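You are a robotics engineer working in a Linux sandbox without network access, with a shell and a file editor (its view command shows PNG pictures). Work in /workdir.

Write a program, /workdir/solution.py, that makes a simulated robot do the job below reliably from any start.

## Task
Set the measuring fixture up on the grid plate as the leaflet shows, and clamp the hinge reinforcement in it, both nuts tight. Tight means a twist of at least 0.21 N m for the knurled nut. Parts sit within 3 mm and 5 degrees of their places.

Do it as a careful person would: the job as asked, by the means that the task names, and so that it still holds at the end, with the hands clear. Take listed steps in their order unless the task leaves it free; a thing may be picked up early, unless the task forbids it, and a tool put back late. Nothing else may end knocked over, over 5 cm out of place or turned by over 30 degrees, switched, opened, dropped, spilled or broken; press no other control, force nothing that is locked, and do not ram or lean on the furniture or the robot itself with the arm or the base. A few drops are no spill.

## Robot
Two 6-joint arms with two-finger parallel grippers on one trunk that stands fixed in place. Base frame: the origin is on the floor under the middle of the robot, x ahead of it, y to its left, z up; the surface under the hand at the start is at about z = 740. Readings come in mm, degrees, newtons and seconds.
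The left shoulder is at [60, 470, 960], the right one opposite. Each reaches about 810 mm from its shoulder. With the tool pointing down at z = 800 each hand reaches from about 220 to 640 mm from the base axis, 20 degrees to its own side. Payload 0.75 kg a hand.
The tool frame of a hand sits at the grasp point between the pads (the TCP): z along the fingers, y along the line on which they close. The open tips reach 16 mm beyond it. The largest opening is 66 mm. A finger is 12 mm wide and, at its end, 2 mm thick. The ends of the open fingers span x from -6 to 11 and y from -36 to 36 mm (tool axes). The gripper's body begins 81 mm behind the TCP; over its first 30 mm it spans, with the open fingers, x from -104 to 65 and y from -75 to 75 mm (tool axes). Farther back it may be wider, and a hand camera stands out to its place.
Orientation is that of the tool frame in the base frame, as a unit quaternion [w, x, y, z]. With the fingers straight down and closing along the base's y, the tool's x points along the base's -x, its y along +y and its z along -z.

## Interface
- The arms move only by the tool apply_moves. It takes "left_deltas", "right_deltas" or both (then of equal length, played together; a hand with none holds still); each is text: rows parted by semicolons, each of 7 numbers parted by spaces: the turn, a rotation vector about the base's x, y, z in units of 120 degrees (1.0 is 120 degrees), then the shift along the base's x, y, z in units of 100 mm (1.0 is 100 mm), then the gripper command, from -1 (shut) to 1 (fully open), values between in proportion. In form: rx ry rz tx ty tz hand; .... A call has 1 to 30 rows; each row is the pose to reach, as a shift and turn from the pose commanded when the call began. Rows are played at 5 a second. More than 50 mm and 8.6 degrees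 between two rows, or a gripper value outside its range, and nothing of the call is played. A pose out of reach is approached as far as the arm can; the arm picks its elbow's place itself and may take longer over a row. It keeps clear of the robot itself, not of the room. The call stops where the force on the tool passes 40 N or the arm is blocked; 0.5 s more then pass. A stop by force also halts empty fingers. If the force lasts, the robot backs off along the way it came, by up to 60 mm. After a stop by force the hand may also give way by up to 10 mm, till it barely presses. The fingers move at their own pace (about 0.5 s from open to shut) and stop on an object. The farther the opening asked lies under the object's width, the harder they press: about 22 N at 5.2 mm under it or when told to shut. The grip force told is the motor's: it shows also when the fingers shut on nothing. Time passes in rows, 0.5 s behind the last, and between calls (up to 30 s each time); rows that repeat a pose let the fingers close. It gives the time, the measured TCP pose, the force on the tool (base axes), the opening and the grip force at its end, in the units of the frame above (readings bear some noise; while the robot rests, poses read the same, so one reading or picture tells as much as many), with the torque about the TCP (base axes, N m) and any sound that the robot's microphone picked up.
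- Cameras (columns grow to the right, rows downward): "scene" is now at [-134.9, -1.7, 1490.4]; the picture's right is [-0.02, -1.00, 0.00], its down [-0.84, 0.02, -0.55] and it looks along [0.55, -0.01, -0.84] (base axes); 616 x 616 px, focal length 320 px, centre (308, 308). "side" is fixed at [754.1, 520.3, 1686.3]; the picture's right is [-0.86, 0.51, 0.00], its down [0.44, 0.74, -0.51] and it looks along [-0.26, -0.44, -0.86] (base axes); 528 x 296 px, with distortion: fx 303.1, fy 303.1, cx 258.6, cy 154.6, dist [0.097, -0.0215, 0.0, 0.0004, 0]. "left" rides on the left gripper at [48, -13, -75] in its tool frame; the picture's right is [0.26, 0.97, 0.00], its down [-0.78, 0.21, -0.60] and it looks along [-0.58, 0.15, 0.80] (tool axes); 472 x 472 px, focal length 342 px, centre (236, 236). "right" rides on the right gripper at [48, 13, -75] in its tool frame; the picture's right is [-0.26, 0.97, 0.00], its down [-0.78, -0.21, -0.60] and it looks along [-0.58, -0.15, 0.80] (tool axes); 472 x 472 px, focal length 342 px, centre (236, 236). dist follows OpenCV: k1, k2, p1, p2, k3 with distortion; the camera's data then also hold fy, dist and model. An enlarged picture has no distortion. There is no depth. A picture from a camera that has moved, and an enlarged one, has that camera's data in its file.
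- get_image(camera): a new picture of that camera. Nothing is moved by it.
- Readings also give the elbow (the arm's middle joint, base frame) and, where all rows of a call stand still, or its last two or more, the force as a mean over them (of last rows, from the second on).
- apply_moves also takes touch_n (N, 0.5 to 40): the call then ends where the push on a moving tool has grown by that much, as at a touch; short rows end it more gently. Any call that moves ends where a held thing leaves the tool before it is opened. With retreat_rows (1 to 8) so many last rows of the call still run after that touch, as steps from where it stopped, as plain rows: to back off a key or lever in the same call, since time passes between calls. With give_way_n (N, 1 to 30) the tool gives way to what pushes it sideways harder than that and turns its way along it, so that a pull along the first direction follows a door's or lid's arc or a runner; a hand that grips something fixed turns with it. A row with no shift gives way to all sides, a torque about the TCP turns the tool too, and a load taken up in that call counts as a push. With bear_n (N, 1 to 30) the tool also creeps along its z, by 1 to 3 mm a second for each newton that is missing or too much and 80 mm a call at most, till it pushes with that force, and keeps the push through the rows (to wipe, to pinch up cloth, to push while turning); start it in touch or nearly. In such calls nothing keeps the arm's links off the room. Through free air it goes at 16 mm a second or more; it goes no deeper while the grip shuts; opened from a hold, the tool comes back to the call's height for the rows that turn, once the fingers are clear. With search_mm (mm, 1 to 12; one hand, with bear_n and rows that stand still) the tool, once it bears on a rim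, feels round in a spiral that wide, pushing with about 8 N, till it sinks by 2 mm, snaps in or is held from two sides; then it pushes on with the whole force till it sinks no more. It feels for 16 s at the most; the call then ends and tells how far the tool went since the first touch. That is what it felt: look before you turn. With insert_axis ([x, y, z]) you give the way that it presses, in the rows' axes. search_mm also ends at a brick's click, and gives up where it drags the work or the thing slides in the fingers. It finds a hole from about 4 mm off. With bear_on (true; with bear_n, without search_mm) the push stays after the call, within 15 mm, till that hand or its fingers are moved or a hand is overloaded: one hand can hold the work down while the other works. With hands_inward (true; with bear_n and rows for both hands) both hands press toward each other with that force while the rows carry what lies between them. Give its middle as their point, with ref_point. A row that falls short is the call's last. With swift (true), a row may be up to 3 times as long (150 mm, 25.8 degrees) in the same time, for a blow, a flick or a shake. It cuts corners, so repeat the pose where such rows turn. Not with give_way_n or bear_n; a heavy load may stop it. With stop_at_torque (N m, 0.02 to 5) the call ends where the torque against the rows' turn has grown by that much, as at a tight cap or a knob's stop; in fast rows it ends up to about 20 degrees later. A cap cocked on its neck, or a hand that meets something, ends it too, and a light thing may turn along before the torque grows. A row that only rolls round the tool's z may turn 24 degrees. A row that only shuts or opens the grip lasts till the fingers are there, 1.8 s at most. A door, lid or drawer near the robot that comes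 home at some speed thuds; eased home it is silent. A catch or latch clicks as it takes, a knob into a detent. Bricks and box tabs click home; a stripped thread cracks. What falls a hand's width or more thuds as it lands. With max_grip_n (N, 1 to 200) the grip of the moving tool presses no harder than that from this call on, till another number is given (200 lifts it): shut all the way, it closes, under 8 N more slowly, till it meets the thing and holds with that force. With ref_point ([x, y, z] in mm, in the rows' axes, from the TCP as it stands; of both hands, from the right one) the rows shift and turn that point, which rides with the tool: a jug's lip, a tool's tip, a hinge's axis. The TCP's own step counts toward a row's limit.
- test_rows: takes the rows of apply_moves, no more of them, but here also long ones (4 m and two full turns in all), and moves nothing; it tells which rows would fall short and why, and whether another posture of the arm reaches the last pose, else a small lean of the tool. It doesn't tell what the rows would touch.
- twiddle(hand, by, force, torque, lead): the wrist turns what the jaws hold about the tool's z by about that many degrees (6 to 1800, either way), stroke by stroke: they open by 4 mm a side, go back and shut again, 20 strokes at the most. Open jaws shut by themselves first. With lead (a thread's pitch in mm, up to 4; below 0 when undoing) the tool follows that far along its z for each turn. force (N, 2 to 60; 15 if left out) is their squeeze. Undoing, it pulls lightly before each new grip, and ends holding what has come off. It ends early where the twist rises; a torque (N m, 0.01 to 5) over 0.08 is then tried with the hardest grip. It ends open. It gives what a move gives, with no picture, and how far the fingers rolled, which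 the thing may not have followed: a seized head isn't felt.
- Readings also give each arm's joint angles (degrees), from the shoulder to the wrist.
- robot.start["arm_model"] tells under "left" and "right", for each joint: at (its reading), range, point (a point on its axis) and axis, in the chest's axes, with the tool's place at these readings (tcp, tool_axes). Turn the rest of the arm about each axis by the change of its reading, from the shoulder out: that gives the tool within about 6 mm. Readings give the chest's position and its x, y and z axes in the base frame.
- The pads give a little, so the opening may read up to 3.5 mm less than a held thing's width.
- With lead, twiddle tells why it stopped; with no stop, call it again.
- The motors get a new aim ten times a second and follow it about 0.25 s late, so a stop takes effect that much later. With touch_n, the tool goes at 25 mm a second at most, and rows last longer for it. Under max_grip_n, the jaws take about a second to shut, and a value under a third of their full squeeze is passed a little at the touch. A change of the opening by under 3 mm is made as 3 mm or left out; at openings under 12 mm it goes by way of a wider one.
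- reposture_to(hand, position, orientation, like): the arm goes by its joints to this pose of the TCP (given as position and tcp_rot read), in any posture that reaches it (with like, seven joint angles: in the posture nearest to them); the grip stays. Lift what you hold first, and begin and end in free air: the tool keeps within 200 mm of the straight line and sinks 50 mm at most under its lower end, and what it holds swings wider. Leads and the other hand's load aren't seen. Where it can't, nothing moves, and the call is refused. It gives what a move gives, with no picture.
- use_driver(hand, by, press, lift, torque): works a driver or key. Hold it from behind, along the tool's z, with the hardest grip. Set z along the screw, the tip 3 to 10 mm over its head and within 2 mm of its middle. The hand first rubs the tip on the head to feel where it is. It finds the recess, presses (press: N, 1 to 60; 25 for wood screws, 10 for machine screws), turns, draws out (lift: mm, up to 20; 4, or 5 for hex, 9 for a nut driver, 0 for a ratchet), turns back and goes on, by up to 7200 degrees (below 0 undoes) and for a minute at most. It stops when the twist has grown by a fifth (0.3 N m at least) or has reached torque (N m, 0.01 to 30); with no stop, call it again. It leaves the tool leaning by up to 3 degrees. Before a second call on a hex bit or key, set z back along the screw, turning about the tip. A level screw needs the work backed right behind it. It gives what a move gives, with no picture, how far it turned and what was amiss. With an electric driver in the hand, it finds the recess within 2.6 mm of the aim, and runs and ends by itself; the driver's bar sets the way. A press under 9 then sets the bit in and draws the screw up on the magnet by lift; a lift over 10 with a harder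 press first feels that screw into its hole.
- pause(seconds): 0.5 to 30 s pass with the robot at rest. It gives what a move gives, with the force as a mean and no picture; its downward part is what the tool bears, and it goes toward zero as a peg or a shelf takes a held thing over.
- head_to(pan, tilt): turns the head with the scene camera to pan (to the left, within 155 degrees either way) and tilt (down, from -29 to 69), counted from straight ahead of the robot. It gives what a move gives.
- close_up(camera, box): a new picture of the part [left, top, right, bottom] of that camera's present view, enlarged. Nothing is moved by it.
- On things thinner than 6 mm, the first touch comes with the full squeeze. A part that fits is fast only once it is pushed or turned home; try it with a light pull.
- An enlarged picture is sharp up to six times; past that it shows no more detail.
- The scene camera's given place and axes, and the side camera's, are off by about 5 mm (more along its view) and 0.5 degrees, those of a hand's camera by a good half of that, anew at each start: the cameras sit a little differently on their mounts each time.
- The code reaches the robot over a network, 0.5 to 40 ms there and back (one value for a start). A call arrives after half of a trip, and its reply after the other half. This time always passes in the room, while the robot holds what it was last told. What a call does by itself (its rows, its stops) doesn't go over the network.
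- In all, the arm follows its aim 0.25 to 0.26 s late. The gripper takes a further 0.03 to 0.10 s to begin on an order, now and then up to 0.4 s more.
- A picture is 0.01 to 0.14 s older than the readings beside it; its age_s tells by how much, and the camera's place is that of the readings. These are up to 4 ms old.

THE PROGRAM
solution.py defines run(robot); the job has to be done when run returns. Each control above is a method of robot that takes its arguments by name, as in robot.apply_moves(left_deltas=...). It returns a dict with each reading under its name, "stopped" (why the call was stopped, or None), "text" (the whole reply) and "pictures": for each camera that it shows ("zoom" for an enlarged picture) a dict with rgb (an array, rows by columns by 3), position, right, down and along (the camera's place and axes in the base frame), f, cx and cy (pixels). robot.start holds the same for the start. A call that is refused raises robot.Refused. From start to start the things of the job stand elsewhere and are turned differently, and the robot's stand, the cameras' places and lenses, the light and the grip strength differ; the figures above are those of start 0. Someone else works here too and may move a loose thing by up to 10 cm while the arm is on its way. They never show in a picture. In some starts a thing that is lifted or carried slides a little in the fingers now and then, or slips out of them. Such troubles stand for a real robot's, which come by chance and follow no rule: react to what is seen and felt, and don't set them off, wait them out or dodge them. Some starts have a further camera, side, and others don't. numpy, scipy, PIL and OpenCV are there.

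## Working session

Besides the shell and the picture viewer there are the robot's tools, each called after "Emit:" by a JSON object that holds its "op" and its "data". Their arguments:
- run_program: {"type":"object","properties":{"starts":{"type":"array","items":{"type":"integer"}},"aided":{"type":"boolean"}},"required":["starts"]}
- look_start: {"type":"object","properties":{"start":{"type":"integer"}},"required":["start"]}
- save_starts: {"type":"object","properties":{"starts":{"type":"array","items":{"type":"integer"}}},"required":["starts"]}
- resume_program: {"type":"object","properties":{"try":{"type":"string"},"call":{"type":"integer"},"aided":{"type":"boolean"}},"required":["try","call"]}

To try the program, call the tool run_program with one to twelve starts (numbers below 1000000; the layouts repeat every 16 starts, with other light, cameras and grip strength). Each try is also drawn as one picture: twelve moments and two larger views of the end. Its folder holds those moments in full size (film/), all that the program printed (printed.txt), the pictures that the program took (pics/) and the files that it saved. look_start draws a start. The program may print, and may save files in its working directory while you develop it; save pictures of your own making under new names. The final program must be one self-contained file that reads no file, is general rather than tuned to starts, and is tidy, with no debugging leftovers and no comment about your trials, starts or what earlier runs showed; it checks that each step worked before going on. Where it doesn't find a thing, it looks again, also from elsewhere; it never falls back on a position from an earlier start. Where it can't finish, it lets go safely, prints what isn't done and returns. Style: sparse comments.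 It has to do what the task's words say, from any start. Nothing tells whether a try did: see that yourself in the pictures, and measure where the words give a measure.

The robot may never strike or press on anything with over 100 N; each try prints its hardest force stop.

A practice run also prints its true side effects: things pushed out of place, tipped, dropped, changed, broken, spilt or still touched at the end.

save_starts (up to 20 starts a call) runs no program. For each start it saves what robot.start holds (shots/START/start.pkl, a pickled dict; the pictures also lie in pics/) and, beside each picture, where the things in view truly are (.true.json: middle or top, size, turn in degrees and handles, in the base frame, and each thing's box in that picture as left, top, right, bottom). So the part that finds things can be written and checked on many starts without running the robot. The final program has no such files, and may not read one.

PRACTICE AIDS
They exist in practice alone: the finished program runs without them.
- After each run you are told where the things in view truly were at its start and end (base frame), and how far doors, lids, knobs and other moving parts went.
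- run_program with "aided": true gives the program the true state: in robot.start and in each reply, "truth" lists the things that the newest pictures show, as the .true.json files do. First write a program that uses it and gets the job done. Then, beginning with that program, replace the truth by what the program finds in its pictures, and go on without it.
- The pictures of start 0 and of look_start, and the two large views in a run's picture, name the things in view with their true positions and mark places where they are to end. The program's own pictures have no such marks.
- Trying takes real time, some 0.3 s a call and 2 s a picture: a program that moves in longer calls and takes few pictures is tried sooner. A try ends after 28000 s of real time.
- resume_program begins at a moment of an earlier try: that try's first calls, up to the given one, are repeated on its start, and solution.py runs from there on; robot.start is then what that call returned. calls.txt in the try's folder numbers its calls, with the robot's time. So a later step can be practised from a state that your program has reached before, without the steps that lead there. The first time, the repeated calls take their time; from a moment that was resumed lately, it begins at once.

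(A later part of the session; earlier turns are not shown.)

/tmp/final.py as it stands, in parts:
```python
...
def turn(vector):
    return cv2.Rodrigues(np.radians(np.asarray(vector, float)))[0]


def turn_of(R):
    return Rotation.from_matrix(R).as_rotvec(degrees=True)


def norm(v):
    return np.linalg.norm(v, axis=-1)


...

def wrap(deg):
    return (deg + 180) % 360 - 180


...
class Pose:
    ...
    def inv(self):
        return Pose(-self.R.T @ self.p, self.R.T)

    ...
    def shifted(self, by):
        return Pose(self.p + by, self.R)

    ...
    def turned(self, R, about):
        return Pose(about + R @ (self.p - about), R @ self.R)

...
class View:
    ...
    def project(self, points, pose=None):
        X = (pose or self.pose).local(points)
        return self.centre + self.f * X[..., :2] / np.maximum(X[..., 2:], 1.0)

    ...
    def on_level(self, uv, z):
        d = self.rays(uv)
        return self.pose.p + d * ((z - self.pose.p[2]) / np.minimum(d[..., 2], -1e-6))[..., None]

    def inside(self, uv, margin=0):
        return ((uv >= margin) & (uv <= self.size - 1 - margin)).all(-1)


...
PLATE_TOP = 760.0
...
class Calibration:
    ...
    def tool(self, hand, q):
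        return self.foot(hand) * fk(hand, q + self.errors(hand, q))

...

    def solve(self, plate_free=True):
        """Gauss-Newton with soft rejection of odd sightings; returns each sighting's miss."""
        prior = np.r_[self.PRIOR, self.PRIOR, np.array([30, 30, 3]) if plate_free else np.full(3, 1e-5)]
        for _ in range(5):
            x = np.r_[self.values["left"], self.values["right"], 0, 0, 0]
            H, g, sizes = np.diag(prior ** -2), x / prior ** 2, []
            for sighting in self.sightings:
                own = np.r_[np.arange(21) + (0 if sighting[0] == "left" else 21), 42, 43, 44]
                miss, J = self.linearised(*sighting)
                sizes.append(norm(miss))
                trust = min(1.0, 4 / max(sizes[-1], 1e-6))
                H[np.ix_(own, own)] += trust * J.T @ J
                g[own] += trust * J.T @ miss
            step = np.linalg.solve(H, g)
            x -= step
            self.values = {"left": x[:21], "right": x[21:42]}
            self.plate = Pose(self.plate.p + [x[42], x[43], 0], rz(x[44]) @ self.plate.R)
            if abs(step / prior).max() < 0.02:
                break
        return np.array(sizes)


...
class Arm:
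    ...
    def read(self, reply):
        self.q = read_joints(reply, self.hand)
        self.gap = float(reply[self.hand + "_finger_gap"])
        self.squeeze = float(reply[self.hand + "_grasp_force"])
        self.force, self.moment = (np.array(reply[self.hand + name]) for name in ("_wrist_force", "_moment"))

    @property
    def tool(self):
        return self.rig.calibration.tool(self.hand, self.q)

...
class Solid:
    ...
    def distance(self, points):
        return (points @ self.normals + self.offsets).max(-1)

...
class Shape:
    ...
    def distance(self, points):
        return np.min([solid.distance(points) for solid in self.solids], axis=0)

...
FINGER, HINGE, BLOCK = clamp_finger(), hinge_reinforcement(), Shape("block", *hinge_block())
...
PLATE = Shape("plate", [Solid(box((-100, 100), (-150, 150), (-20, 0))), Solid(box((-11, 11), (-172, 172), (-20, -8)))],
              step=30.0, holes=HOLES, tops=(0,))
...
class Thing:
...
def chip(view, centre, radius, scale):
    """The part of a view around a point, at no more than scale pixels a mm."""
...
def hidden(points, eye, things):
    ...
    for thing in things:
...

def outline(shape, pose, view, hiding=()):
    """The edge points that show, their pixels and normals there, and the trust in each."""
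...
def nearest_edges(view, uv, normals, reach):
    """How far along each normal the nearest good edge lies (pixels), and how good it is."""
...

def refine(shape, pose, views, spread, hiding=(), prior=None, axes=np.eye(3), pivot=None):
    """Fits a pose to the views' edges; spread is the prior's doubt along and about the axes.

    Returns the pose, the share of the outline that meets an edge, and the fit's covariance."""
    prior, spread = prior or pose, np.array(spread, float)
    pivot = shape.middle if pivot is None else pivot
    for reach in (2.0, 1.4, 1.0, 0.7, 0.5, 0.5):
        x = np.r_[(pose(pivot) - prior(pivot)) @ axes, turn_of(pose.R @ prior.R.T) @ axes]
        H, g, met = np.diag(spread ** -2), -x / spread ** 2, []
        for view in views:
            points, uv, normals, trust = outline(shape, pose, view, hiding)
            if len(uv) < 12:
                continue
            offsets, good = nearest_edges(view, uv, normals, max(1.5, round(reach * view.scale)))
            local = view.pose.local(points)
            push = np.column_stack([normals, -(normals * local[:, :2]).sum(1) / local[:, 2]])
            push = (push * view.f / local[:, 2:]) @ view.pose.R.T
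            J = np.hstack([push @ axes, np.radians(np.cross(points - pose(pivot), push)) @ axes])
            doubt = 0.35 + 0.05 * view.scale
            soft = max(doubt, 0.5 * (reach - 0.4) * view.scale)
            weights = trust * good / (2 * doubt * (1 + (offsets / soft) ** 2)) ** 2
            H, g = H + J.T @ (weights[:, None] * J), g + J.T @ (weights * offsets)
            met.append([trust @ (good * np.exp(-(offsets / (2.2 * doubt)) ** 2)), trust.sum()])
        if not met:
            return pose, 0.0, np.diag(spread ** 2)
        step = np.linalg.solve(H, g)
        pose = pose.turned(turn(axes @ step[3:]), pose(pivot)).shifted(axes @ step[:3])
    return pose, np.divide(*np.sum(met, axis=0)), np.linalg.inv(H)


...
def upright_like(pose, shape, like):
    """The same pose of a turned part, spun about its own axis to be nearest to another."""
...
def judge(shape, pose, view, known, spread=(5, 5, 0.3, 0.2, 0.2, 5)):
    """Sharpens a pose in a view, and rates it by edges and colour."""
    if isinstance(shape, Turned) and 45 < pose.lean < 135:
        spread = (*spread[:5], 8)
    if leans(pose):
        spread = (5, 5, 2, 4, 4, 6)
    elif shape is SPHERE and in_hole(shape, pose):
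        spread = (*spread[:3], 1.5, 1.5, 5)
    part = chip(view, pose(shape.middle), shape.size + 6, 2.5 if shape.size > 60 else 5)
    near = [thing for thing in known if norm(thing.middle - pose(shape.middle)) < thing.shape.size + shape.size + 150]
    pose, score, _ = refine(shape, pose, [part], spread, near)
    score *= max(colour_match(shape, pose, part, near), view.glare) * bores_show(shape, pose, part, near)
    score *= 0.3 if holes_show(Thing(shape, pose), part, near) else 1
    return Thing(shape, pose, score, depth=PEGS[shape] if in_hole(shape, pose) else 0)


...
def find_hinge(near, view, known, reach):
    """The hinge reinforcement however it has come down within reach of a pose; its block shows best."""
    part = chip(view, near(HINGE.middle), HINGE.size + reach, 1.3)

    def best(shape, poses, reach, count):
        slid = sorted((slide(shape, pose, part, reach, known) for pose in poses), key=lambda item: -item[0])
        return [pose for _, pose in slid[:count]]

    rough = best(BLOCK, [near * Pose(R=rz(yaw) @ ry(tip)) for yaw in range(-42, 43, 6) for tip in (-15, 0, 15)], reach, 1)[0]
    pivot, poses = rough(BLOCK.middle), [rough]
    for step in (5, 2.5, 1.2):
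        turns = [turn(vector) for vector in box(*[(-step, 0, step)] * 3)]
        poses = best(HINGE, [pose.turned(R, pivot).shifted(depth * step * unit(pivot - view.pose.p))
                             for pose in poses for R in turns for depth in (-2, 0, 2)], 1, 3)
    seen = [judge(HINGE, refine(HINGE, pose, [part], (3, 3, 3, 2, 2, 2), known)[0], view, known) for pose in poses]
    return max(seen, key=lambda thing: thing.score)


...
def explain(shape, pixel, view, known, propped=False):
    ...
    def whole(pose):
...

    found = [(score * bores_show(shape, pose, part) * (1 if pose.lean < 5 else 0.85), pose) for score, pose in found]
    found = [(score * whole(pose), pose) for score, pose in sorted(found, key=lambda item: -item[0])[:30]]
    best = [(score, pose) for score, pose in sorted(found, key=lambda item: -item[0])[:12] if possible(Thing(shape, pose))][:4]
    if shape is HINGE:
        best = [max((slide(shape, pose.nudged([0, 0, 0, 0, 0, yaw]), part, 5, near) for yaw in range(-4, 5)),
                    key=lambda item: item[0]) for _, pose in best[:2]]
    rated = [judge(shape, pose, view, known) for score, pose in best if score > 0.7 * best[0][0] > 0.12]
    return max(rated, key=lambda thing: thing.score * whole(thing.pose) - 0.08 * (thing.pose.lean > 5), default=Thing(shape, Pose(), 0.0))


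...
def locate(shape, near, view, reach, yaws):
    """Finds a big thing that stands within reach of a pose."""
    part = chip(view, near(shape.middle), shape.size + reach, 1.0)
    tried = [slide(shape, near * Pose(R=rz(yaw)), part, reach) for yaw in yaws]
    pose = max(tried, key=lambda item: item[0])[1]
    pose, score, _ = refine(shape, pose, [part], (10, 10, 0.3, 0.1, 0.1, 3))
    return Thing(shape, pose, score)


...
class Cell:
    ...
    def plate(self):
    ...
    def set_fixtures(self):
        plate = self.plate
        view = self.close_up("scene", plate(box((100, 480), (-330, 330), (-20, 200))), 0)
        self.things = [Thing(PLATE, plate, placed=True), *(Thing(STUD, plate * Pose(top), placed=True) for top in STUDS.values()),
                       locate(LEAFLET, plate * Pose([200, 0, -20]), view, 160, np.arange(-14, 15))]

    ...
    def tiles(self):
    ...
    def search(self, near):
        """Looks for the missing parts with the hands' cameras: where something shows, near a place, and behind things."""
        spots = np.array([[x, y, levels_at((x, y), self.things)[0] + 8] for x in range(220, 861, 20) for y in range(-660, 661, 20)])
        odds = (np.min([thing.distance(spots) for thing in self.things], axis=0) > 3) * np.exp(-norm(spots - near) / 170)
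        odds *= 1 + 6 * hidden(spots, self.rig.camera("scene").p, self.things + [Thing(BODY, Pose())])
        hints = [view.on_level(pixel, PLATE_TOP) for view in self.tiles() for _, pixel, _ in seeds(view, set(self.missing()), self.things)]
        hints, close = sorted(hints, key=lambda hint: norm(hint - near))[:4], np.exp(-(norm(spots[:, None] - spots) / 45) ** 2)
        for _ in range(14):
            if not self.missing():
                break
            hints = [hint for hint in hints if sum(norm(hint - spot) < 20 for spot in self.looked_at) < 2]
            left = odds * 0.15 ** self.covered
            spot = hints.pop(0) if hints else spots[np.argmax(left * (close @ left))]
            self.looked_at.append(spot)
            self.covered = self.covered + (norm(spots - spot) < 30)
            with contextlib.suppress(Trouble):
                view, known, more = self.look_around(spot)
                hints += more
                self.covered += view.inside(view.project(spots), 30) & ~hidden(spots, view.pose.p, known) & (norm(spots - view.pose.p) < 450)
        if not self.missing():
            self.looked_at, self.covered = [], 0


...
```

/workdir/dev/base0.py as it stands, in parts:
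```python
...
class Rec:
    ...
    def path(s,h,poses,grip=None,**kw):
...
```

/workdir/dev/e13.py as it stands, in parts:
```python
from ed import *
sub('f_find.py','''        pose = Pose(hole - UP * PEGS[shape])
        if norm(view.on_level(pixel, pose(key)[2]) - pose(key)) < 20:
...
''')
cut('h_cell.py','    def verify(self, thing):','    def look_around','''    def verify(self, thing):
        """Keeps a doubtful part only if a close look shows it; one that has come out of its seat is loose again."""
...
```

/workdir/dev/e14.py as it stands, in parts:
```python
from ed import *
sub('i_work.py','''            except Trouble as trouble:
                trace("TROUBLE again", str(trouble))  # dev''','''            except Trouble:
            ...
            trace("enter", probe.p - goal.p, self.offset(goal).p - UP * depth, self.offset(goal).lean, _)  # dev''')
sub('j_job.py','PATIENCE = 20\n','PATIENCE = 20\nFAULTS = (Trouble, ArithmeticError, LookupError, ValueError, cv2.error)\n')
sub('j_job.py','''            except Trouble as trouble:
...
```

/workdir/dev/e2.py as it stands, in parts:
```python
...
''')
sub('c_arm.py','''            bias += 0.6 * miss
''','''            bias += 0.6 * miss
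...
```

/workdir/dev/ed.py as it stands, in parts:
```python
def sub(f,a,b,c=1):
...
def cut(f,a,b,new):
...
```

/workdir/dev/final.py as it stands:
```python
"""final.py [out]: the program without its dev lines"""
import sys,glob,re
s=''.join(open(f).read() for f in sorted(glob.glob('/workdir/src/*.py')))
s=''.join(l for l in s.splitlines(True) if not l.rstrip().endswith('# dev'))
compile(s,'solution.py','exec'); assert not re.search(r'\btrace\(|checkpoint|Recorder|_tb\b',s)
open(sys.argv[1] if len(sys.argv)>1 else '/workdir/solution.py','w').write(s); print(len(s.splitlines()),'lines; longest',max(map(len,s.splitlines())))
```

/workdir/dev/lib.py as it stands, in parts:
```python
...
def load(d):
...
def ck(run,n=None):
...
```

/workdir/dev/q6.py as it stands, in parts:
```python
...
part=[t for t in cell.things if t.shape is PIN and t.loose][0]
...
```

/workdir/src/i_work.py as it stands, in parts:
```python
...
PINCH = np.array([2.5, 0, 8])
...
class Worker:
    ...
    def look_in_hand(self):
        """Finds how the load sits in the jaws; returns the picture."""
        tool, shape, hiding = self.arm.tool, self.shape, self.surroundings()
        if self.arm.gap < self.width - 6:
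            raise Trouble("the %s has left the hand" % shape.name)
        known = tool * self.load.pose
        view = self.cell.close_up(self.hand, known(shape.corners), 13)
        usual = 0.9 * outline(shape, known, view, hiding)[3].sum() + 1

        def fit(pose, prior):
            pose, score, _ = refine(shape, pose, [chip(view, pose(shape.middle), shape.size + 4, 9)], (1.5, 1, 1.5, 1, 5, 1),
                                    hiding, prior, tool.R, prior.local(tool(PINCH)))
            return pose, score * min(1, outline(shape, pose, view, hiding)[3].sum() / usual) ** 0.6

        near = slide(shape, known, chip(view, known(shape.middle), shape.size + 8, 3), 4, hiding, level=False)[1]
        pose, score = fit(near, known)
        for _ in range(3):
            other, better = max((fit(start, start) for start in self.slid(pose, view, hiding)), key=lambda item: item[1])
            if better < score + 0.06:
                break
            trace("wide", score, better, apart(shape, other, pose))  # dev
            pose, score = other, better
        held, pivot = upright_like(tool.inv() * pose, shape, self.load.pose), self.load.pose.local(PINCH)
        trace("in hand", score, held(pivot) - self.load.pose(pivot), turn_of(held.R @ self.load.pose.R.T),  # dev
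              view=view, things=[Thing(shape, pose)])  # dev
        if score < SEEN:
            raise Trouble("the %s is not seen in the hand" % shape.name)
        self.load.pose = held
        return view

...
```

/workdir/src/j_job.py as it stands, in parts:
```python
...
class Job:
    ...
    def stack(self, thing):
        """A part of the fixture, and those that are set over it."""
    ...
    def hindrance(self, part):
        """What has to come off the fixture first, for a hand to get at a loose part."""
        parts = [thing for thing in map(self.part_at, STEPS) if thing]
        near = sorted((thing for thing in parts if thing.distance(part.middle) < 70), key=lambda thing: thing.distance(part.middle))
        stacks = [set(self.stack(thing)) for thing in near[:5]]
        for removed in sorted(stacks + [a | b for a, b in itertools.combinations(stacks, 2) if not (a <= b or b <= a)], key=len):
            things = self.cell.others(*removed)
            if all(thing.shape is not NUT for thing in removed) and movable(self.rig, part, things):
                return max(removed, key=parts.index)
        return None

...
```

```bash
cd /workdir/dev && cp -r ../src ../src_046b && cat > e15.py <<'E'
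from ed import *
cut('e_fit.py','def refine(shape',None,'''def refine(shape, pose, view, spread, hiding=(), prior=None, axes=np.eye(3), pivot=None):
    """Fits a pose to the view's edges; spread is the prior's doubt along and about the axes.

    Returns the pose, and the share of the outline that meets an edge."""
    prior, spread = prior or pose, np.array(spread, float)
    pivot, doubt = shape.middle if pivot is None else pivot, 0.35 + 0.05 * view.scale
    for reach in (2.0, 1.4, 1.0, 0.7, 0.5, 0.5):
        points, uv, normals, trust = outline(shape, pose, view, hiding)
        if len(uv) < 12:
            return pose, 0.0
        offsets, good = nearest_edges(view, uv, normals, max(1.5, round(reach * view.scale)))
        local = view.pose.local(points)
        push = np.column_stack([normals, -(normals * local[:, :2]).sum(1) / local[:, 2]])
        push = (push * view.f / local[:, 2:]) @ view.pose.R.T
        J = np.hstack([push @ axes, np.radians(np.cross(points - pose(pivot), push)) @ axes])
        soft = max(doubt, 0.5 * (reach - 0.4) * view.scale)
        weights = trust * good / (2 * doubt * (1 + (offsets / soft) ** 2)) ** 2
        x = np.r_[(pose(pivot) - prior(pivot)) @ axes, turn_of(pose.R @ prior.R.T) @ axes]
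        step = np.linalg.solve(np.diag(spread ** -2) + J.T @ (weights[:, None] * J), J.T @ (weights * offsets) - x / spread ** 2)
        pose = pose.turned(turn(axes @ step[3:]), pose(pivot)).shifted(axes @ step[:3])
    return pose, trust @ (good * np.exp(-(offsets / (2.2 * doubt)) ** 2)) / trust.sum()
''')
sub('f_find.py','pose, score, _ = refine(shape, pose, [part], spread, near)','pose, score = refine(shape, pose, part, spread, near)')
sub('f_find.py','refine(HINGE, pose, [part], ','refine(HINGE, pose, part, ')
sub('f_find.py','''    pose, score, _ = refine(shape, pose, [part], (10, 10, 0.3, 0.1, 0.1, 3))
    return Thing(shape, pose, score)''','''    return Thing(shape, *refine(shape, pose, part, (10, 10, 0.3, 0.1, 0.1, 3)))''')
sub('i_work.py','''            pose, score, _ = refine(shape, pose, [chip(view, pose(shape.middle), shape.size + 4, 9)], (1.5, 1, 1.5, 1, 5, 1),
                                    hiding,''','''            pose, score = refine(shape, pose, chip(view, pose(shape.middle), shape.size + 4, 9), (1.5, 1, 1.5, 1, 5, 1),
                                 hiding,''')
sub('i_work.py','''        held, pivot = upright_like(tool.inv() * pose, shape, self.load.pose), self.load.pose.local(PINCH)
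''','''        held = upright_like(tool.inv() * pose, shape, self.load.pose)
        pivot = self.load.pose.local(PINCH)  # dev
''')
sub('b_plate.py','''    def solve(self, plate_free=True):
        """Gauss-Newton with soft rejection of odd sightings; returns each sighting's miss."""
        prior = np.r_[self.PRIOR, self.PRIOR, np.array([30, 30, 3]) if plate_free else np.full(3, 1e-5)]''','''    def solve(self):
        """Gauss-Newton with soft rejection of odd sightings."""
        prior = np.r_[self.PRIOR, self.PRIOR, 30, 30, 3]''')
sub('b_plate.py','H, g, sizes = np.diag(prior ** -2), x / prior ** 2, []','H, g = np.diag(prior ** -2), x / prior ** 2')
sub('b_plate.py','''                sizes.append(norm(miss))
                trust = min(1.0, 4 / max(sizes[-1], 1e-6))''','''                trust = 4 / max(norm(miss), 4)''')
sub('b_plate.py','''                break
        return np.array(sizes)''','''                break''')
sub('a_core.py','''def wrap(deg):
    return (deg + 180) % 360 - 180
''','''def wrap(deg):  # dev
    return (deg + 180) % 360 - 180  # dev
''')
sub('c_arm.py','''        self.squeeze = float(reply[self.hand + "_grasp_force"])
        self.force, self.moment = (np.array(reply[self.hand + name]) for name in ("_wrist_force", "_moment"))
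''','''        self.squeeze = float(reply[self.hand + "_grasp_force"])  # dev
        self.force, self.moment = (np.array(reply[self.hand + name]) for name in ("_wrist_force", "_moment"))  # dev
''')
sub('f_find.py','''    return max(rated, key=lambda thing: thing.score * whole(thing.pose) - 0.08 * (thing.pose.lean > 5), default=Thing(shape, Pose(), 0.0))''','''    return max(rated, key=lambda thing: thing.score * whole(thing.pose) - 0.08 * (thing.pose.lean > 5),
               default=Thing(shape, Pose(), 0.0))''')
sub('h_cell.py','''        self.things = [Thing(PLATE, plate, placed=True), *(Thing''','''        self.things = [Thing(PLATE, plate, placed=True),
                       *(Thing''')
sub('h_cell.py','''[0] + 8] for x in range(220, 861, 20) for y''','''[0] + 8]
                          for x in range(220, 861, 20) for y''')
sub('h_cell.py','''        hints = [view.on_level(pixel, PLATE_TOP) for view in self.tiles() for _, pixel''','''        hints = [view.on_level(pixel, PLATE_TOP)
                 for view in self.tiles() for _, pixel''')
sub('h_cell.py','''                self.covered += view.inside(view.project(spots), 30) & ~hidden(spots, view.pose.p, known) & (norm(spots - view.pose.p) < 450)''','''                shown = view.inside(view.project(spots), 30) & (norm(spots - view.pose.p) < 450)
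                self.covered += shown & ~hidden(spots, view.pose.p, known)''')
sub('j_job.py','''        near = sorted((thing for thing in parts if thing.distance(part.middle) < 70), key=lambda thing: thing.distance(part.middle))
        stacks = [set(self.stack(thing)) for thing in near[:5]]
        for removed in sorted(stacks + [a | b for a, b in itertools.combinations(stacks, 2) if not (a <= b or b <= a)], key=len):
''','''        near = sorted(parts, key=lambda thing: thing.distance(part.middle))[:5]
        stacks = [set(self.stack(thing)) for thing in near if thing.distance(part.middle) < 70]
        stacks += [a | b for a, b in itertools.combinations(stacks, 2) if not (a <= b or b <= a)]
        for removed in sorted(stacks, key=len):
''')
E
python3 e15.py; sed -i "s|^compile(s,|s=re.sub(r'\\\\n{4,}','\\\\n\\\\n\\\\n',s); compile(s,|" final.py; python3 final.py /tmp/final.py; python3 lint2.py /tmp/final.py; (python3 q6.py > /tmp/o1 & python3 s4.py 043_start44 043_start46 043_start50 043_start45 > /tmp/o2; wait); cat /tmp/o2; echo; cut -c1-100 /tmp/o1 | head -5; python3 q5.py 043_start49;  cd .. && python3 dev/build.py rec.py; python3 - <<'E'
import sys; sys.path.insert(0,'/workdir/dev')
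from lib import *
c=ck('043_start44').cell.rig.calibration; p=c.plate.p.copy(); v=c.values['left'].copy(); c.solve(); print(c.plate.p-p,abs(c.values['left']-v).max())
E
```

```text
2827 lines; longest 129
unused in edges {'eye'}
attrs never read set()
44 17 23s; 46 17 11s; 50 17 7s; 45 17 13s; 
   ===== hindrance locating pin rest pad [ 556.68 -153.12  810.  ]
   ===== rest pad 7.44898108497083 [('right', 20)] 0.0
locating pin -> rest pad [ 557. -153.  810.] [355.   0. 740.] None 22.129569053649902
   ===== hindrance locating pin blue column [ 556.68 -153.12  778.  ]
   ===== blue column 6.709074961786938 [('right', 25)] 0.0
043_start49 16 [('294', 'look', 0, np.float64(0.71), np.float64(0.65)), ('300', 'look', 0, np.float64(0.59), np.float64(0.57))]
2925 lines
[-0. -0.  0.] 1.7324052458134176e-06
```

Emit:
{"op": "run_program", "data": {"starts": [56,57,58,59,60,61,62,63,64,65,66,67]}}

```text
start 56: the program ran to its end; ended at 2102 s after 1252 calls; force stops 0; side effects: none; picture: runs/047_start56/film.png
truly, at the start (base frame, mm): short gold column middle [355.0, 161.0, 762.0], turned 157.0 degrees; locating pin middle [417.0, 187.0, 757.0], turned -32.0 degrees; short gold column middle [398.0, 275.0, 762.0], turned -169.0 degrees; rest pad middle [439.0, 231.0, 750.0], turned -128.0 degrees; tall blue column middle [434.0, 504.0, 772.0], turned -84.0 degrees; locating pin middle [369.0, 74.0, 757.0], turned 124.0 degrees; tall blue column middle [715.0, 310.0, 772.0], turned 103.0 degrees; rest pad middle [397.0, -16.0, 750.0], turned 93.0 degrees; reference sphere middle [720.0, 360.0, 776.0], turned 116.0 degrees; reference sphere middle [536.0, 439.0, 776.0], turned 98.0 degrees; hinge reinforcement middle [598.0, -294.0,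 755.0], turned -72.0 degrees; short black spacer middle [552.0, -103.0, 761.0], turned 166.0 degrees; clamp finger middle [330.0, -25.0, 745.0], turned 121.0 degrees; long white spacer middle [231.0, -236.0, 771.0], turned 13.0 degrees; clamp finger middle [318.0, -137.0, 745.0], turned 173.0 degrees; knurled nut middle [401.0, -342.0, 748.0], turned -152.0 degrees
truly, at the end (base frame, mm): short gold column middle [505.0, 145.0, 768.0], turned 168.0 degrees; locating pin middle [505.0, 145.0, 796.0], turned -62.0 degrees; short gold column middle [555.0, 145.0, 768.0], turned 152.0 degrees; rest pad middle [555.0, 145.0, 790.0], turned -98.0 degrees; tall blue column middle [505.0, -5.0, 778.0], turned 15.0 degrees; locating pin middle [505.0, -5.0, 816.0], turned 114.0 degrees; tall blue column middle [555.0, -5.0, 778.0], turned 76.0 degrees; rest pad middle [555.0, -5.0, 810.0], turned 15.0 degrees; reference sphere middle [455.0, -55.0, 782.0], turned 76.0 degrees; reference sphere middle [455.0, 195.0, 782.0], turned 68.0 degrees; hinge reinforcement middle [530.0, 71.0, 815.0], turned -90.0 degrees; short black spacer middle [604.0, 145.0, 781.0], turned 176.0 degrees; clamp finger middle [581.0, 145.0, 807.0], turned -90.0 degrees; long white spacer middle [605.0, -6.0, 791.0], turned -158.0 degrees; clamp finger middle [582.0, -4.0, 827.0], turned -91.0 degrees; knurled nut middle [605.0, -5.0, 840.0], turned -21.0 degrees
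The fixture is set up and the hinge reinforcement is clamped.

start 57: the program ran to its end; ended at 2173 s after 1249 calls; force stops 0; side effects: none; picture: runs/047_start57/film.png
truly, at the start (base frame, mm): short gold column middle [266.0, 361.0, 762.0], turned 75.0 degrees; locating pin middle [479.0, 145.0, 757.0], turned 49.0 degrees; short gold column middle [410.0, 152.0, 762.0], turned -116.0 degrees; rest pad middle [696.0, 294.0, 750.0], turned 157.0 degrees; tall blue column middle [785.0, 306.0, 772.0], turned -24.0 degrees; locating pin middle [670.0, 70.0, 757.0], turned -28.0 degrees; tall blue column middle [366.0, 246.0, 772.0], turned -104.0 degrees; rest pad middle [566.0, 421.0, 750.0], turned 88.0 degrees; reference sphere middle [517.0, 251.0, 776.0], turned -122.0 degrees; reference sphere middle [619.0, 396.0, 751.0], turned -178.0 degrees; hinge reinforcement middle [705.0, -381.0, 755.0], turned 58.0 degrees; short black spacer middle [337.0, -156.0, 761.0], turned -11.0 degrees; clamp finger middle [338.0, -475.0, 745.0], turned 100.0 degrees; long white spacer middle [554.0, -323.0, 771.0], turned 5.0 degrees; clamp finger middle [372.0, -425.0, 745.0], turned -93.0 degrees; knurled nut middle [269.0, -170.0, 748.0], turned 117.0 degrees
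truly, at the end (base frame, mm): short gold column middle [555.0, 45.0, 768.0], turned -135.0 degrees; locating pin middle [505.0, 46.0, 796.0], turned 55.0 degrees; short gold column middle [505.0, 45.0, 768.0], turned -151.0 degrees; tall blue column middle [505.0, -105.0, 778.0], turned -34.0 degrees; locating pin middle [505.0, -105.0, 816.0], turned -34.0 degrees; tall blue column middle [555.0, -105.0, 778.0], turned -103.0 degrees; reference sphere middle [455.0, -155.0, 782.0], turned -53.0 degrees; reference sphere middle [455.0, 95.0, 782.0], turned -9.0 degrees; hinge reinforcement middle [529.0, -30.0, 815.0], turned -90.0 degrees; short black spacer middle [604.0, 45.0, 781.0], turned 19.0 degrees; clamp finger middle [582.0, 46.0, 807.0], turned -91.0 degrees; long white spacer middle [606.0, -105.0, 791.0], turned 56.0 degrees; clamp finger middle [582.0, -104.0, 827.0], turned -91.0 degrees; knurled nut middle [605.0, 45.0, 820.0], turned 172.0 degrees; knurled nut middle [605.0, -105.0, 840.0], turned 19.0 degrees; pin holder middle [460.0, 270.0, 751.0], turned -90.0 degrees
The fixture is set up and the hinge reinforcement is clamped.

start 58: the program ran to its end; ended at 2159 s after 1317 calls; force stops 0; side effects: none; picture: runs/047_start58/film.png
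truly, at the start (base frame, mm): short gold column middle [393.0, 181.0, 762.0], turned -122.0 degrees; locating pin middle [484.0, 533.0, 757.0], turned -169.0 degrees; short gold column middle [681.0, 177.0, 762.0], turned -30.0 degrees; rest pad middle [679.0, 478.0, 750.0], turned 150.0 degrees; tall blue column middle [281.0, 367.0, 772.0], turned -116.0 degrees; locating pin middle [358.0, 277.0, 757.0], turned 100.0 degrees; tall blue column middle [676.0, 213.0, 751.0], turned -78.0 degrees; rest pad middle [497.0, 487.0, 750.0], turned -86.0 degrees; reference sphere middle [547.0, 514.0, 776.0], turned -175.0 degrees; reference sphere middle [732.0, 369.0, 776.0], turned -109.0 degrees; hinge reinforcement middle [733.0, -243.0, 755.0], turned 160.0 degrees; short black spacer middle [341.0, -45.0, 761.0], turned -54.0 degrees; clamp finger middle [488.0, -268.0, 745.0], turned 105.0 degrees; long white spacer middle [554.0, -290.0, 771.0], turned -130.0 degrees; clamp finger middle [376.0, -233.0, 745.0], turned -125.0 degrees; knurled nut middle [478.0, -115.0, 748.0], turned -102.0 degrees
truly, at the end (base frame, mm): short gold column middle [555.0, 145.0, 768.0], turned -113.0 degrees; locating pin middle [504.0, 145.0, 796.0], turned 148.0 degrees; short gold column middle [505.0, 145.0, 768.0], turned -99.0 degrees; rest pad middle [555.0, -5.0, 810.0], turned 80.0 degrees; tall blue column middle [555.0, -5.0, 778.0], turned 64.0 degrees; locating pin middle [505.0, -5.0, 816.0], turned -125.0 degrees; tall blue column middle [505.0, -5.0, 778.0], turned 35.0 degrees; rest pad middle [555.0, 145.0, 790.0], turned -138.0 degrees; reference sphere middle [455.0, 195.0, 782.0], turned 154.0 degrees; reference sphere middle [455.0, -55.0, 782.0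], turned -141.0 degrees; hinge reinforcement middle [530.0, 70.0, 815.0], turned -90.0 degrees; short black spacer middle [604.0, 145.0, 781.0], turned -27.0 degrees; clamp finger middle [582.0, -5.0, 827.0], turned -91.0 degrees; long white spacer middle [605.0, -4.0, 791.0], turned -30.0 degrees; clamp finger middle [581.0, 146.0, 807.0], turned -90.0 degrees; knurled nut middle [605.0, 145.0, 820.0], turned -35.0 degrees
The fixture is set up and the hinge reinforcement is clamped.

start 59: the program ran to its end; ended at 1894 s after 1062 calls; force stops 1, the hardest at 40 N; side effects: none; picture: runs/047_start59/film.png
truly, at the start (base frame, mm): short gold column middle [671.0, 315.0, 762.0], turned 149.0 degrees; locating pin middle [401.0, 75.0, 757.0], turned 137.0 degrees; short gold column middle [514.0, 275.0, 762.0], turned -118.0 degrees; rest pad middle [499.0, 134.0, 750.0], turned 118.0 degrees; tall blue column middle [346.0, 61.0, 772.0], turned -130.0 degrees; locating pin middle [414.0, 189.0, 757.0], turned -2.0 degrees; tall blue column middle [667.0, -152.0, 751.0], turned 102.0 degrees; rest pad middle [364.0, 194.0, 750.0], turned -167.0 degrees; reference sphere middle [683.0, 77.0, 776.0], turned -142.0 degrees; reference sphere middle [394.0, -43.0, 776.0], turned 68.0 degrees; hinge reinforcement middle [735.0, -505.0, 755.0], turned 72.0 degrees; short black spacer middle [495.0, -603.0, 761.0], turned 13.0 degrees; clamp finger middle [466.0, -498.0, 745.0], turned -128.0 degrees; long white spacer middle [541.0, -394.0, 771.0], turned 62.0 degrees; clamp finger middle [633.0, -439.0, 745.0], turned 2.0 degrees; knurled nut middle [591.0, -355.0, 748.0], turned -104.0 degrees
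truly, at the end (base frame, mm): short gold column middle [555.0, -55.0, 768.0], turned 64.0 degrees; locating pin middle [505.0, -205.0, 816.0], turned 108.0 degrees; short gold column middle [505.0, -55.0, 768.0], turned -48.0 degrees; rest pad middle [555.0, -205.0, 810.0], turned 28.0 degrees; tall blue column middle [555.0, -205.0, 778.0], turned -162.0 degrees; locating pin middle [505.0, -55.0, 796.0], turned -102.0 degrees; tall blue column middle [505.0, -205.0, 778.0], turned 103.0 degrees; rest pad middle [555.0, -55.0, 790.0], turned 63.0 degrees; reference sphere middle [455.0, -5.0, 782.0], turned 158.0 degrees; reference sphere middle [455.0, -255.0, 782.0], turned 48.0 degrees; hinge reinforcement middle [530.0, -131.0, 815.0], turned -90.0 degrees; short black spacer middle [605.0, -55.0, 781.0], turned -29.0 degrees; clamp finger middle [582.0, -205.0, 827.0], turned -90.0 degrees; long white spacer middle [606.0, -205.0, 791.0], turned 81.0 degrees; clamp finger middle [583.0, -54.0, 807.0], turned -92.0 degrees; knurled nut middle [605.0, -205.0, 840.0], turned -61.0 degrees
The fixture is set up and the hinge reinforcement is clamped.

start 60: the program ran to its end; ended at 1973 s after 1104 calls; force stops 0; side effects: none; picture: runs/047_start60/film.png
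truly, at the start (base frame, mm): short gold column middle [743.0, 401.0, 762.0], turned -72.0 degrees; locating pin middle [423.0, 152.0, 757.0], turned 122.0 degrees; short gold column middle [371.0, 108.0, 751.0], turned -89.0 degrees; rest pad middle [497.0, 268.0, 750.0], turned 44.0 degrees; tall blue column middle [267.0, 183.0, 772.0], turned 84.0 degrees; locating pin middle [363.0, 46.0, 757.0], turned -116.0 degrees; tall blue column middle [576.0, 432.0, 772.0], turned 48.0 degrees; rest pad middle [397.0, 391.0, 750.0], turned -95.0 degrees; reference sphere middle [394.0, 342.0, 776.0], turned 12.0 degrees; reference sphere middle [670.0, 114.0, 776.0], turned -146.0 degrees; hinge reinforcement middle [631.0, -262.0, 755.0], turned 101.0 degrees; short black spacer middle [371.0, -186.0, 761.0], turned 23.0 degrees; clamp finger middle [314.0, -235.0, 745.0], turned -82.0 degrees; long white spacer middle [430.0, -311.0, 771.0], turned -163.0 degrees; clamp finger middle [561.0, -444.0, 745.0], turned 81.0 degrees; knurled nut middle [485.0, -302.0, 748.0], turned 158.0 degrees
truly, at the end (base frame, mm): short gold column middle [555.0, 45.0, 768.0], turned -88.0 degrees; locating pin middle [505.0, 44.0, 796.0], turned 162.0 degrees; short gold column middle [505.0, 45.0, 768.0], turned -170.0 degrees; rest pad middle [555.0, -105.0, 810.0], turned -15.0 degrees; tall blue column middle [555.0, -105.0, 778.0], turned -32.0 degrees; locating pin middle [505.0, -105.0, 816.0], turned -131.0 degrees; tall blue column middle [505.0, -105.0, 778.0], turned 92.0 degrees; rest pad middle [555.0, 45.0, 790.0], turned 55.0 degrees; reference sphere middle [455.0, 95.0, 782.0], turned -8.0 degrees; reference sphere middle [455.0, -155.0, 782.0], turned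 -156.0 degrees; hinge reinforcement middle [529.0, -31.0, 815.0], turned -90.0 degrees; short black spacer middle [605.0, 45.0, 781.0], turned 73.0 degrees; clamp finger middle [582.0, -105.0, 827.0], turned -90.0 degrees; long white spacer middle [604.0, -105.0, 791.0], turned -74.0 degrees; clamp finger middle [583.0, 45.0, 807.0], turned -90.0 degrees; knurled nut middle [605.0, 45.0, 820.0], turned 54.0 degrees
The fixture is set up and the hinge reinforcement is clamped.

start 61: the program ran to its end; ended at 549 s after 431 calls; force stops 0; side effects: none; picture: runs/047_start61/film.png
truly, at the start (base frame, mm): short gold column middle [520.0, 416.0, 762.0], turned 35.0 degrees; locating pin middle [358.0, 202.0, 749.0], turned 89.0 degrees; short gold column middle [330.0, 342.0, 762.0], turned 61.0 degrees; rest pad middle [449.0, 243.0, 750.0], turned -47.0 degrees; tall blue column middle [499.0, 252.0, 751.0], turned -4.0 degrees; locating pin middle [701.0, 401.0, 757.0], turned 115.0 degrees; tall blue column middle [471.0, 512.0, 772.0], turned -33.0 degrees; rest pad middle [658.0, 193.0, 750.0], turned -31.0 degrees; reference sphere middle [565.0, 497.0, 776.0], turned 30.0 degrees; reference sphere middle [516.0, 508.0, 776.0], turned 103.0 degrees; hinge reinforcement middle [634.0, -326.0, 755.0], turned 172.0 degrees; short black spacer middle [418.0, -138.0, 761.0], turned 98.0 degrees; clamp finger middle [533.0, -189.0, 745.0], turned 38.0 degrees; long white spacer middle [353.0, 30.0, 771.0], turned -59.0 degrees; clamp finger middle [284.0, -81.0, 745.0], turned 122.0 degrees; knurled nut middle [509.0, -434.0, 748.0], turned 0.0 degrees
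truly, at the end (base frame, mm): short gold column middle [555.0, 145.0, 768.0], turned 31.0 degrees; locating pin middle [358.0, 202.0, 749.0], turned 89.0 degrees; short gold column middle [505.0, 145.0, 768.0], turned 56.0 degrees; rest pad middle [718.0, 214.0, 749.0], turned 159.0 degrees; tall blue column middle [555.0, -5.0, 778.0], turned 166.0 degrees; locating pin middle [701.0, 401.0, 757.0], turned 115.0 degrees; tall blue column middle [505.0, -5.0, 778.0], turned -19.0 degrees; rest pad middle [555.0, 145.0, 790.0], turned -32.0 degrees; reference sphere middle [565.0, 497.0, 776.0], turned 30.0 degrees; reference sphere middle [516.0, 508.0, 776.0], turned 103.0 degrees; hinge reinforcement middle [634.0, -326.0, 755.0], turned 172.0 degrees; short black spacer middle [418.0, -138.0, 761.0], turned 98.0 degrees; clamp finger middle [533.0, -189.0, 745.0], turned 38.0 degrees; long white spacer middle [353.0, 30.0, 771.0], turned -59.0 degrees; clamp finger middle [284.0, -81.0, 745.0], turned 122.0 degrees; knurled nut middle [509.0, -434.0, 748.0], turned 0.0 degrees
Not done: the right rest pad is not in its place.
Not done: the left locating pin is not in its place.
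Not done: the right locating pin is not in its place.
Not done: the left black spacer is not in its place.
Not done: the right white spacer is not in its place.
Not done: the hinge reinforcement is not in its place.
Not done: the left clamp finger is not in its place.
Not done: the right clamp finger is not in its place.
Not done: the left knurled nut is not in its place.
Not done: the right knurled nut is not in its place.
Not done: the left reference sphere is not in its place.
Not done: the right reference sphere is not in its place.
The last trouble: no way was found to take the rest pad.

start 62: the program ran to its end; ended at 2501 s after 1470 calls; force stops 7, the hardest at 40 N; side effects: none; picture: runs/047_start62/film.png
truly, at the start (base frame, mm): short gold column middle [389.0, 71.0, 762.0], turned -16.0 degrees; locating pin middle [626.0, 363.0, 757.0], turned 68.0 degrees; short gold column middle [370.0, -23.0, 762.0], turned -18.0 degrees; rest pad middle [482.0, 368.0, 750.0], turned -165.0 degrees; tall blue column middle [737.0, 171.0, 772.0], turned 93.0 degrees; locating pin middle [506.0, -5.0, 766.0], turned -172.0 degrees; tall blue column middle [637.0, 98.0, 772.0], turned -27.0 degrees; rest pad middle [395.0, -170.0, 750.0], turned 34.0 degrees; reference sphere middle [760.0, 218.0, 776.0], turned 102.0 degrees; reference sphere middle [403.0, 294.0, 776.0], turned -69.0 degrees; hinge reinforcement middle [671.0, -448.0, 755.0], turned 62.0 degrees; short black spacer middle [628.0, -284.0, 761.0], turned 110.0 degrees; clamp finger middle [445.0, -381.0, 745.0], turned -135.0 degrees; long white spacer middle [401.0, -126.0, 771.0], turned 61.0 degrees; clamp finger middle [542.0, -347.0, 745.0], turned -145.0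 degrees; knurled nut middle [303.0, -139.0, 748.0], turned -90.0 degrees
truly, at the end (base frame, mm): short gold column middle [555.0, -5.0, 768.0], turned -16.0 degrees; locating pin middle [505.0, -155.0, 816.0], turned 126.0 degrees; short gold column middle [505.0, -5.0, 768.0], turned -49.0 degrees; rest pad middle [555.0, -5.0, 790.0], turned -95.0 degrees; tall blue column middle [505.0, -155.0, 778.0], turned 42.0 degrees; locating pin middle [505.0, -6.0, 796.0], turned -173.0 degrees; tall blue column middle [555.0, -155.0, 778.0], turned -81.0 degrees; rest pad middle [555.0, -155.0, 810.0], turned -134.0 degrees; reference sphere middle [744.0, 161.0, 751.0], turned 159.0 degrees; reference sphere middle [455.0, 45.0, 782.0], turned -100.0 degrees; hinge reinforcement middle [530.0, -81.0, 815.0], turned -90.0 degrees; short black spacer middle [605.0, -6.0, 781.0], turned 78.0 degrees; clamp finger middle [582.0, -155.0, 827.0], turned -90.0 degrees; long white spacer middle [605.0, -156.0, 791.0], turned -47.0 degrees; clamp finger middle [581.0, -5.0, 807.0], turned -91.0 degrees; knurled nut middle [605.0, -155.0, 840.0], turned -157.0 degrees
Not done: the right reference sphere is not in its place.
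The last trouble: no way was found to take the reference sphere.
A nut is down and was turned with the whole grip, but its twist was not felt.

start 63: the program ran to its end; ended at 2054 s after 1276 calls; force stops 0; side effects: none; picture: runs/047_start63/film.png
truly, at the start (base frame, mm): short gold column middle [289.0, 102.0, 762.0], turned -32.0 degrees; locating pin middle [389.0, 105.0, 757.0], turned -80.0 degrees; short gold column middle [378.0, 15.0, 762.0], turned 59.0 degrees; rest pad middle [676.0, 204.0, 750.0], turned -110.0 degrees; tall blue column middle [620.0, 310.0, 772.0], turned -5.0 degrees; locating pin middle [350.0, -29.0, 757.0], turned 70.0 degrees; tall blue column middle [503.0, 314.0, 772.0], turned 86.0 degrees; rest pad middle [584.0, 57.0, 750.0], turned -65.0 degrees; reference sphere middle [312.0, 259.0, 776.0], turned -92.0 degrees; reference sphere middle [478.0, 43.0, 776.0], turned 178.0 degrees; hinge reinforcement middle [669.0, -484.0, 755.0], turned -66.0 degrees; short black spacer middle [333.0, -564.0, 761.0], turned 160.0 degrees; clamp finger middle [460.0, -344.0, 745.0], turned -31.0 degrees; long white spacer middle [344.0, -155.0, 771.0], turned -40.0 degrees; clamp finger middle [325.0, -280.0, 745.0], turned 86.0 degrees; knurled nut middle [670.0, -299.0, 748.0], turned 85.0 degrees
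truly, at the end (base frame, mm): short gold column middle [555.0, -55.0, 768.0], turned -79.0 degrees; locating pin middle [505.0, -54.0, 796.0], turned -94.0 degrees; short gold column middle [505.0, -54.0, 768.0], turned 33.0 degrees; tall blue column middle [555.0, -205.0, 778.0], turned -80.0 degrees; locating pin middle [505.0, -205.0, 816.0], turned 40.0 degrees; tall blue column middle [505.0, -205.0, 778.0], turned -43.0 degrees; rest pad middle [555.0, -205.0, 810.0], turned -84.0 degrees; reference sphere middle [455.0, -5.0, 782.0], turned -52.0 degrees; reference sphere middle [455.0, -255.0, 782.0], turned -132.0 degrees; hinge reinforcement middle [530.0, -129.0, 815.0], turned -90.0 degrees; short black spacer middle [605.0, -54.0, 781.0], turned 20.0 degrees; clamp finger middle [582.0, -54.0, 807.0], turned -90.0 degrees; long white spacer middle [605.0, -204.0, 791.0], turned -61.0 degrees; clamp finger middle [581.0, -205.0, 827.0], turned -90.0 degrees; knurled nut middle [605.0, -205.0, 840.0], turned 120.0 degrees; knurled nut middle [605.0, -55.0, 820.0], turned -5.0 degrees
The fixture is set up and the hinge reinforcement is clamped.

start 64: the program ran to its end; ended at 1899 s after 1062 calls; force stops 0; side effects: none; picture: runs/047_start64/film.png
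truly, at the start (base frame, mm): short gold column middle [726.0, 356.0, 762.0], turned 174.0 degrees; locating pin middle [376.0, 129.0, 757.0], turned -74.0 degrees; short gold column middle [688.0, 270.0, 762.0], turned 30.0 degrees; rest pad middle [588.0, 386.0, 750.0], turned 179.0 degrees; tall blue column middle [542.0, 160.0, 772.0], turned -159.0 degrees; locating pin middle [432.0, 390.0, 757.0], turned -25.0 degrees; tall blue column middle [518.0, 214.0, 772.0], turned -121.0 degrees; rest pad middle [413.0, 14.0, 750.0], turned 127.0 degrees; reference sphere middle [281.0, 222.0, 776.0], turned -102.0 degrees; reference sphere middle [278.0, 139.0, 776.0], turned -32.0 degrees; hinge reinforcement middle [580.0, -472.0, 755.0], turned 84.0 degrees; short black spacer middle [392.0, -200.0, 761.0], turned -140.0 degrees; clamp finger middle [463.0, -251.0, 745.0], turned 115.0 degrees; long white spacer middle [283.0, -97.0, 771.0], turned -120.0 degrees; clamp finger middle [721.0, -328.0, 745.0], turned -61.0 degrees; knurled nut middle [484.0, -372.0, 748.0], turned 100.0 degrees
truly, at the end (base frame, mm): short gold column middle [555.0, 45.0, 768.0], turned 123.0 degrees; locating pin middle [505.0, -105.0, 816.0], turned -75.0 degrees; short gold column middle [505.0, 45.0, 768.0], turned -11.0 degrees; tall blue column middle [555.0, -105.0, 778.0], turned 170.0 degrees; tall blue column middle [505.0, -105.0, 778.0], turned 139.0 degrees; rest pad middle [555.0, -105.0, 810.0], turned 146.0 degrees; reference sphere middle [455.0, 95.0, 782.0], turned -93.0 degrees; reference sphere middle [455.0, -155.0, 782.0], turned -112.0 degrees; hinge reinforcement middle [530.0, -29.0, 815.0], turned -90.0 degrees; short black spacer middle [606.0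, 45.0, 781.0], turned -10.0 degrees; clamp finger middle [581.0, 46.0, 807.0], turned -91.0 degrees; long white spacer middle [604.0, -104.0, 791.0], turned 160.0 degrees; clamp finger middle [582.0, -105.0, 827.0], turned -90.0 degrees; knurled nut middle [605.0, -105.0, 840.0], turned 177.0 degrees; knurled nut middle [605.0, 45.0, 820.0], turned 43.0 degrees; pin holder middle [460.0, 270.0, 751.0], turned -90.0 degrees
The fixture is set up and the hinge reinforcement is clamped.

start 65: the program ran to its end; ended at 1774 s after 1075 calls; force stops 0; side effects: none; picture: runs/047_start65/film.png
truly, at the start (base frame, mm): short gold column middle [261.0, 504.0, 762.0], turned 70.0 degrees; locating pin middle [514.0, 607.0, 757.0], turned -169.0 degrees; short gold column middle [508.0, 438.0, 762.0], turned -88.0 degrees; rest pad middle [395.0, 191.0, 750.0], turned 44.0 degrees; tall blue column middle [738.0, 508.0, 772.0], turned 48.0 degrees; locating pin middle [401.0, 444.0, 757.0], turned 1.0 degrees; tall blue column middle [690.0, 478.0, 772.0], turned -82.0 degrees; rest pad middle [358.0, 186.0, 750.0], turned -144.0 degrees; reference sphere middle [710.0, 316.0, 776.0], turned -170.0 degrees; reference sphere middle [697.0, 263.0, 776.0], turned -135.0 degrees; hinge reinforcement middle [626.0, -122.0, 755.0], turned -14.0 degrees; short black spacer middle [381.0, 87.0, 761.0], turned 73.0 degrees; clamp finger middle [394.0, -171.0, 745.0], turned -23.0 degrees; long white spacer middle [641.0, 49.0, 771.0], turned 156.0 degrees; clamp finger middle [364.0, -87.0, 745.0], turned -140.0 degrees; knurled nut middle [476.0, -244.0, 748.0], turned 94.0 degrees
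truly, at the end (base frame, mm): short gold column middle [555.0, 245.0, 768.0], turned 39.0 degrees; locating pin middle [505.0, 245.0, 796.0], turned 140.0 degrees; short gold column middle [505.0, 245.0, 768.0], turned -119.0 degrees; rest pad middle [555.0, 245.0, 790.0], turned 62.0 degrees; tall blue column middle [505.0, 95.0, 778.0], turned 39.0 degrees; locating pin middle [505.0, 95.0, 816.0], turned -70.0 degrees; tall blue column middle [555.0, 95.0, 778.0], turned -118.0 degrees; rest pad middle [555.0, 95.0, 810.0], turned 176.0 degrees; reference sphere middle [455.0, 295.0, 782.0], turned 100.0 degrees; reference sphere middle [455.0, 45.0, 782.0], turned -136.0 degrees; hinge reinforcement middle [530.0, 171.0, 815.0], turned -90.0 degrees; short black spacer middle [605.0, 245.0, 781.0], turned 104.0 degrees; clamp finger middle [583.0, 95.0, 827.0], turned -90.0 degrees; long white spacer middle [605.0, 96.0, 791.0], turned -154.0 degrees; clamp finger middle [582.0, 245.0, 807.0], turned -90.0 degrees; knurled nut middle [605.0, 95.0, 840.0], turned 178.0 degrees
The fixture is set up and the hinge reinforcement is clamped.

start 66: the program ran to its end; ended at 2317 s after 1415 calls; force stops 7, the hardest at 40 N; side effects: none; picture: runs/047_start66/film.png
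truly, at the start (base frame, mm): short gold column middle [749.0, 346.0, 762.0], turned -12.0 degrees; locating pin middle [453.0, 515.0, 749.0], turned -172.0 degrees; short gold column middle [360.0, 295.0, 762.0], turned -90.0 degrees; rest pad middle [353.0, 412.0, 750.0], turned -76.0 degrees; tall blue column middle [324.0, 154.0, 772.0], turned -90.0 degrees; locating pin middle [568.0, 233.0, 757.0], turned -25.0 degrees; tall blue column middle [308.0, 222.0, 772.0], turned 164.0 degrees; rest pad middle [349.0, 371.0, 750.0], turned -153.0 degrees; reference sphere middle [547.0, 301.0, 751.0], turned -176.0 degrees; reference sphere middle [748.0, 288.0, 776.0], turned 117.0 degrees; hinge reinforcement middle [617.0, -256.0, 755.0], turned -147.0 degrees; short black spacer middle [551.0, -125.0, 761.0], turned 51.0 degrees; clamp finger middle [403.0, -167.0, 745.0], turned -165.0 degrees; long white spacer middle [499.0, -387.0, 771.0], turned 66.0 degrees; clamp finger middle [435.0, -343.0, 745.0], turned -17.0 degrees; knurled nut middle [350.0, -22.0, 748.0], turned -154.0 degrees
truly, at the end (base frame, mm): short gold column middle [555.0, 145.0, 768.0], turned -10.0 degrees; locating pin middle [505.0, 145.0, 796.0], turned -33.0 degrees; short gold column middle [505.0, 145.0, 768.0], turned -99.0 degrees; rest pad middle [555.0, 145.0, 790.0], turned 42.0 degrees; tall blue column middle [555.0, -5.0, 778.0], turned -124.0 degrees; locating pin middle [505.0, -5.0, 816.0], turned -4.0 degrees; tall blue column middle [505.0, -5.0, 778.0], turned -47.0 degrees; rest pad middle [555.0, -5.0, 810.0], turned 26.0 degrees; reference sphere middle [455.0, 195.0, 782.0], turned 15.0 degrees; reference sphere middle [455.0, -55.0, 782.0], turned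 96.0 degrees; hinge reinforcement middle [530.0, 71.0, 815.0], turned -90.0 degrees; short black spacer middle [604.0, 145.0, 781.0], turned 130.0 degrees; clamp finger middle [581.0, 146.0, 807.0], turned -91.0 degrees; long white spacer middle [605.0, -6.0, 791.0], turned -165.0 degrees; clamp finger middle [581.0, -5.0, 827.0], turned -90.0 degrees; knurled nut middle [605.0, 145.0, 820.0], turned -115.0 degrees
The fixture is set up and the hinge reinforcement is clamped.

start 67: the program ran to its end; ended at 2277 s after 1378 calls; force stops 1, the hardest at 40 N; side effects: none; picture: runs/047_start67/film.png
truly, at the start (base frame, mm): short gold column middle [388.0, 56.0, 762.0], turned -31.0 degrees; locating pin middle [679.0, 129.0, 757.0], turned 66.0 degrees; short gold column middle [519.0, 376.0, 762.0], turned 169.0 degrees; rest pad middle [398.0, 344.0, 750.0], turned 173.0 degrees; tall blue column middle [409.0, 150.0, 772.0], turned -136.0 degrees; locating pin middle [697.0, 175.0, 757.0], turned -11.0 degrees; tall blue column middle [653.0, 367.0, 772.0], turned -6.0 degrees; rest pad middle [668.0, 283.0, 750.0], turned 98.0 degrees; reference sphere middle [677.0, -38.0, 776.0], turned 75.0 degrees; reference sphere middle [271.0, 12.0, 776.0], turned 103.0 degrees; hinge reinforcement middle [677.0, -470.0, 755.0], turned 89.0 degrees; short black spacer middle [430.0, -269.0, 761.0], turned 119.0 degrees; clamp finger middle [463.0, -472.0, 745.0], turned -101.0 degrees; long white spacer middle [322.0, -170.0, 771.0], turned 18.0 degrees; clamp finger middle [483.0, -333.0, 745.0], turned -131.0 degrees; knurled nut middle [321.0, -85.0, 748.0], turned 165.0 degrees
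truly, at the end (base frame, mm): short gold column middle [505.0, -5.0, 768.0], turned -34.0 degrees; locating pin middle [505.0, -155.0, 816.0], turned 57.0 degrees; short gold column middle [555.0, -5.0, 768.0], turned -124.0 degrees; rest pad middle [555.0, -5.0, 790.0], turned -56.0 degrees; tall blue column middle [555.0, -155.0, 778.0], turned 135.0 degrees; locating pin middle [504.0, -5.0, 796.0], turned -13.0 degrees; tall blue column middle [505.0, -155.0, 778.0], turned -57.0 degrees; rest pad middle [555.0, -155.0, 810.0], turned 39.0 degrees; reference sphere middle [455.0, -205.0, 782.0], turned 165.0 degrees; reference sphere middle [455.0, 45.0, 782.0], turned 173.0 degrees; hinge reinforcement middle [530.0, -80.0, 815.0], turned -90.0 degrees; short black spacer middle [604.0, -5.0, 781.0], turned 19.0 degrees; clamp finger middle [581.0, -155.0, 827.0], turned -90.0 degrees; long white spacer middle [605.0, -154.0, 791.0], turned 47.0 degrees; clamp finger middle [581.0, -6.0, 807.0], turned -90.0 degrees; knurled nut middle [605.0, -5.0, 820.0], turned 30.0 degrees
The fixture is set up and the hinge reinforcement is clamped.
```

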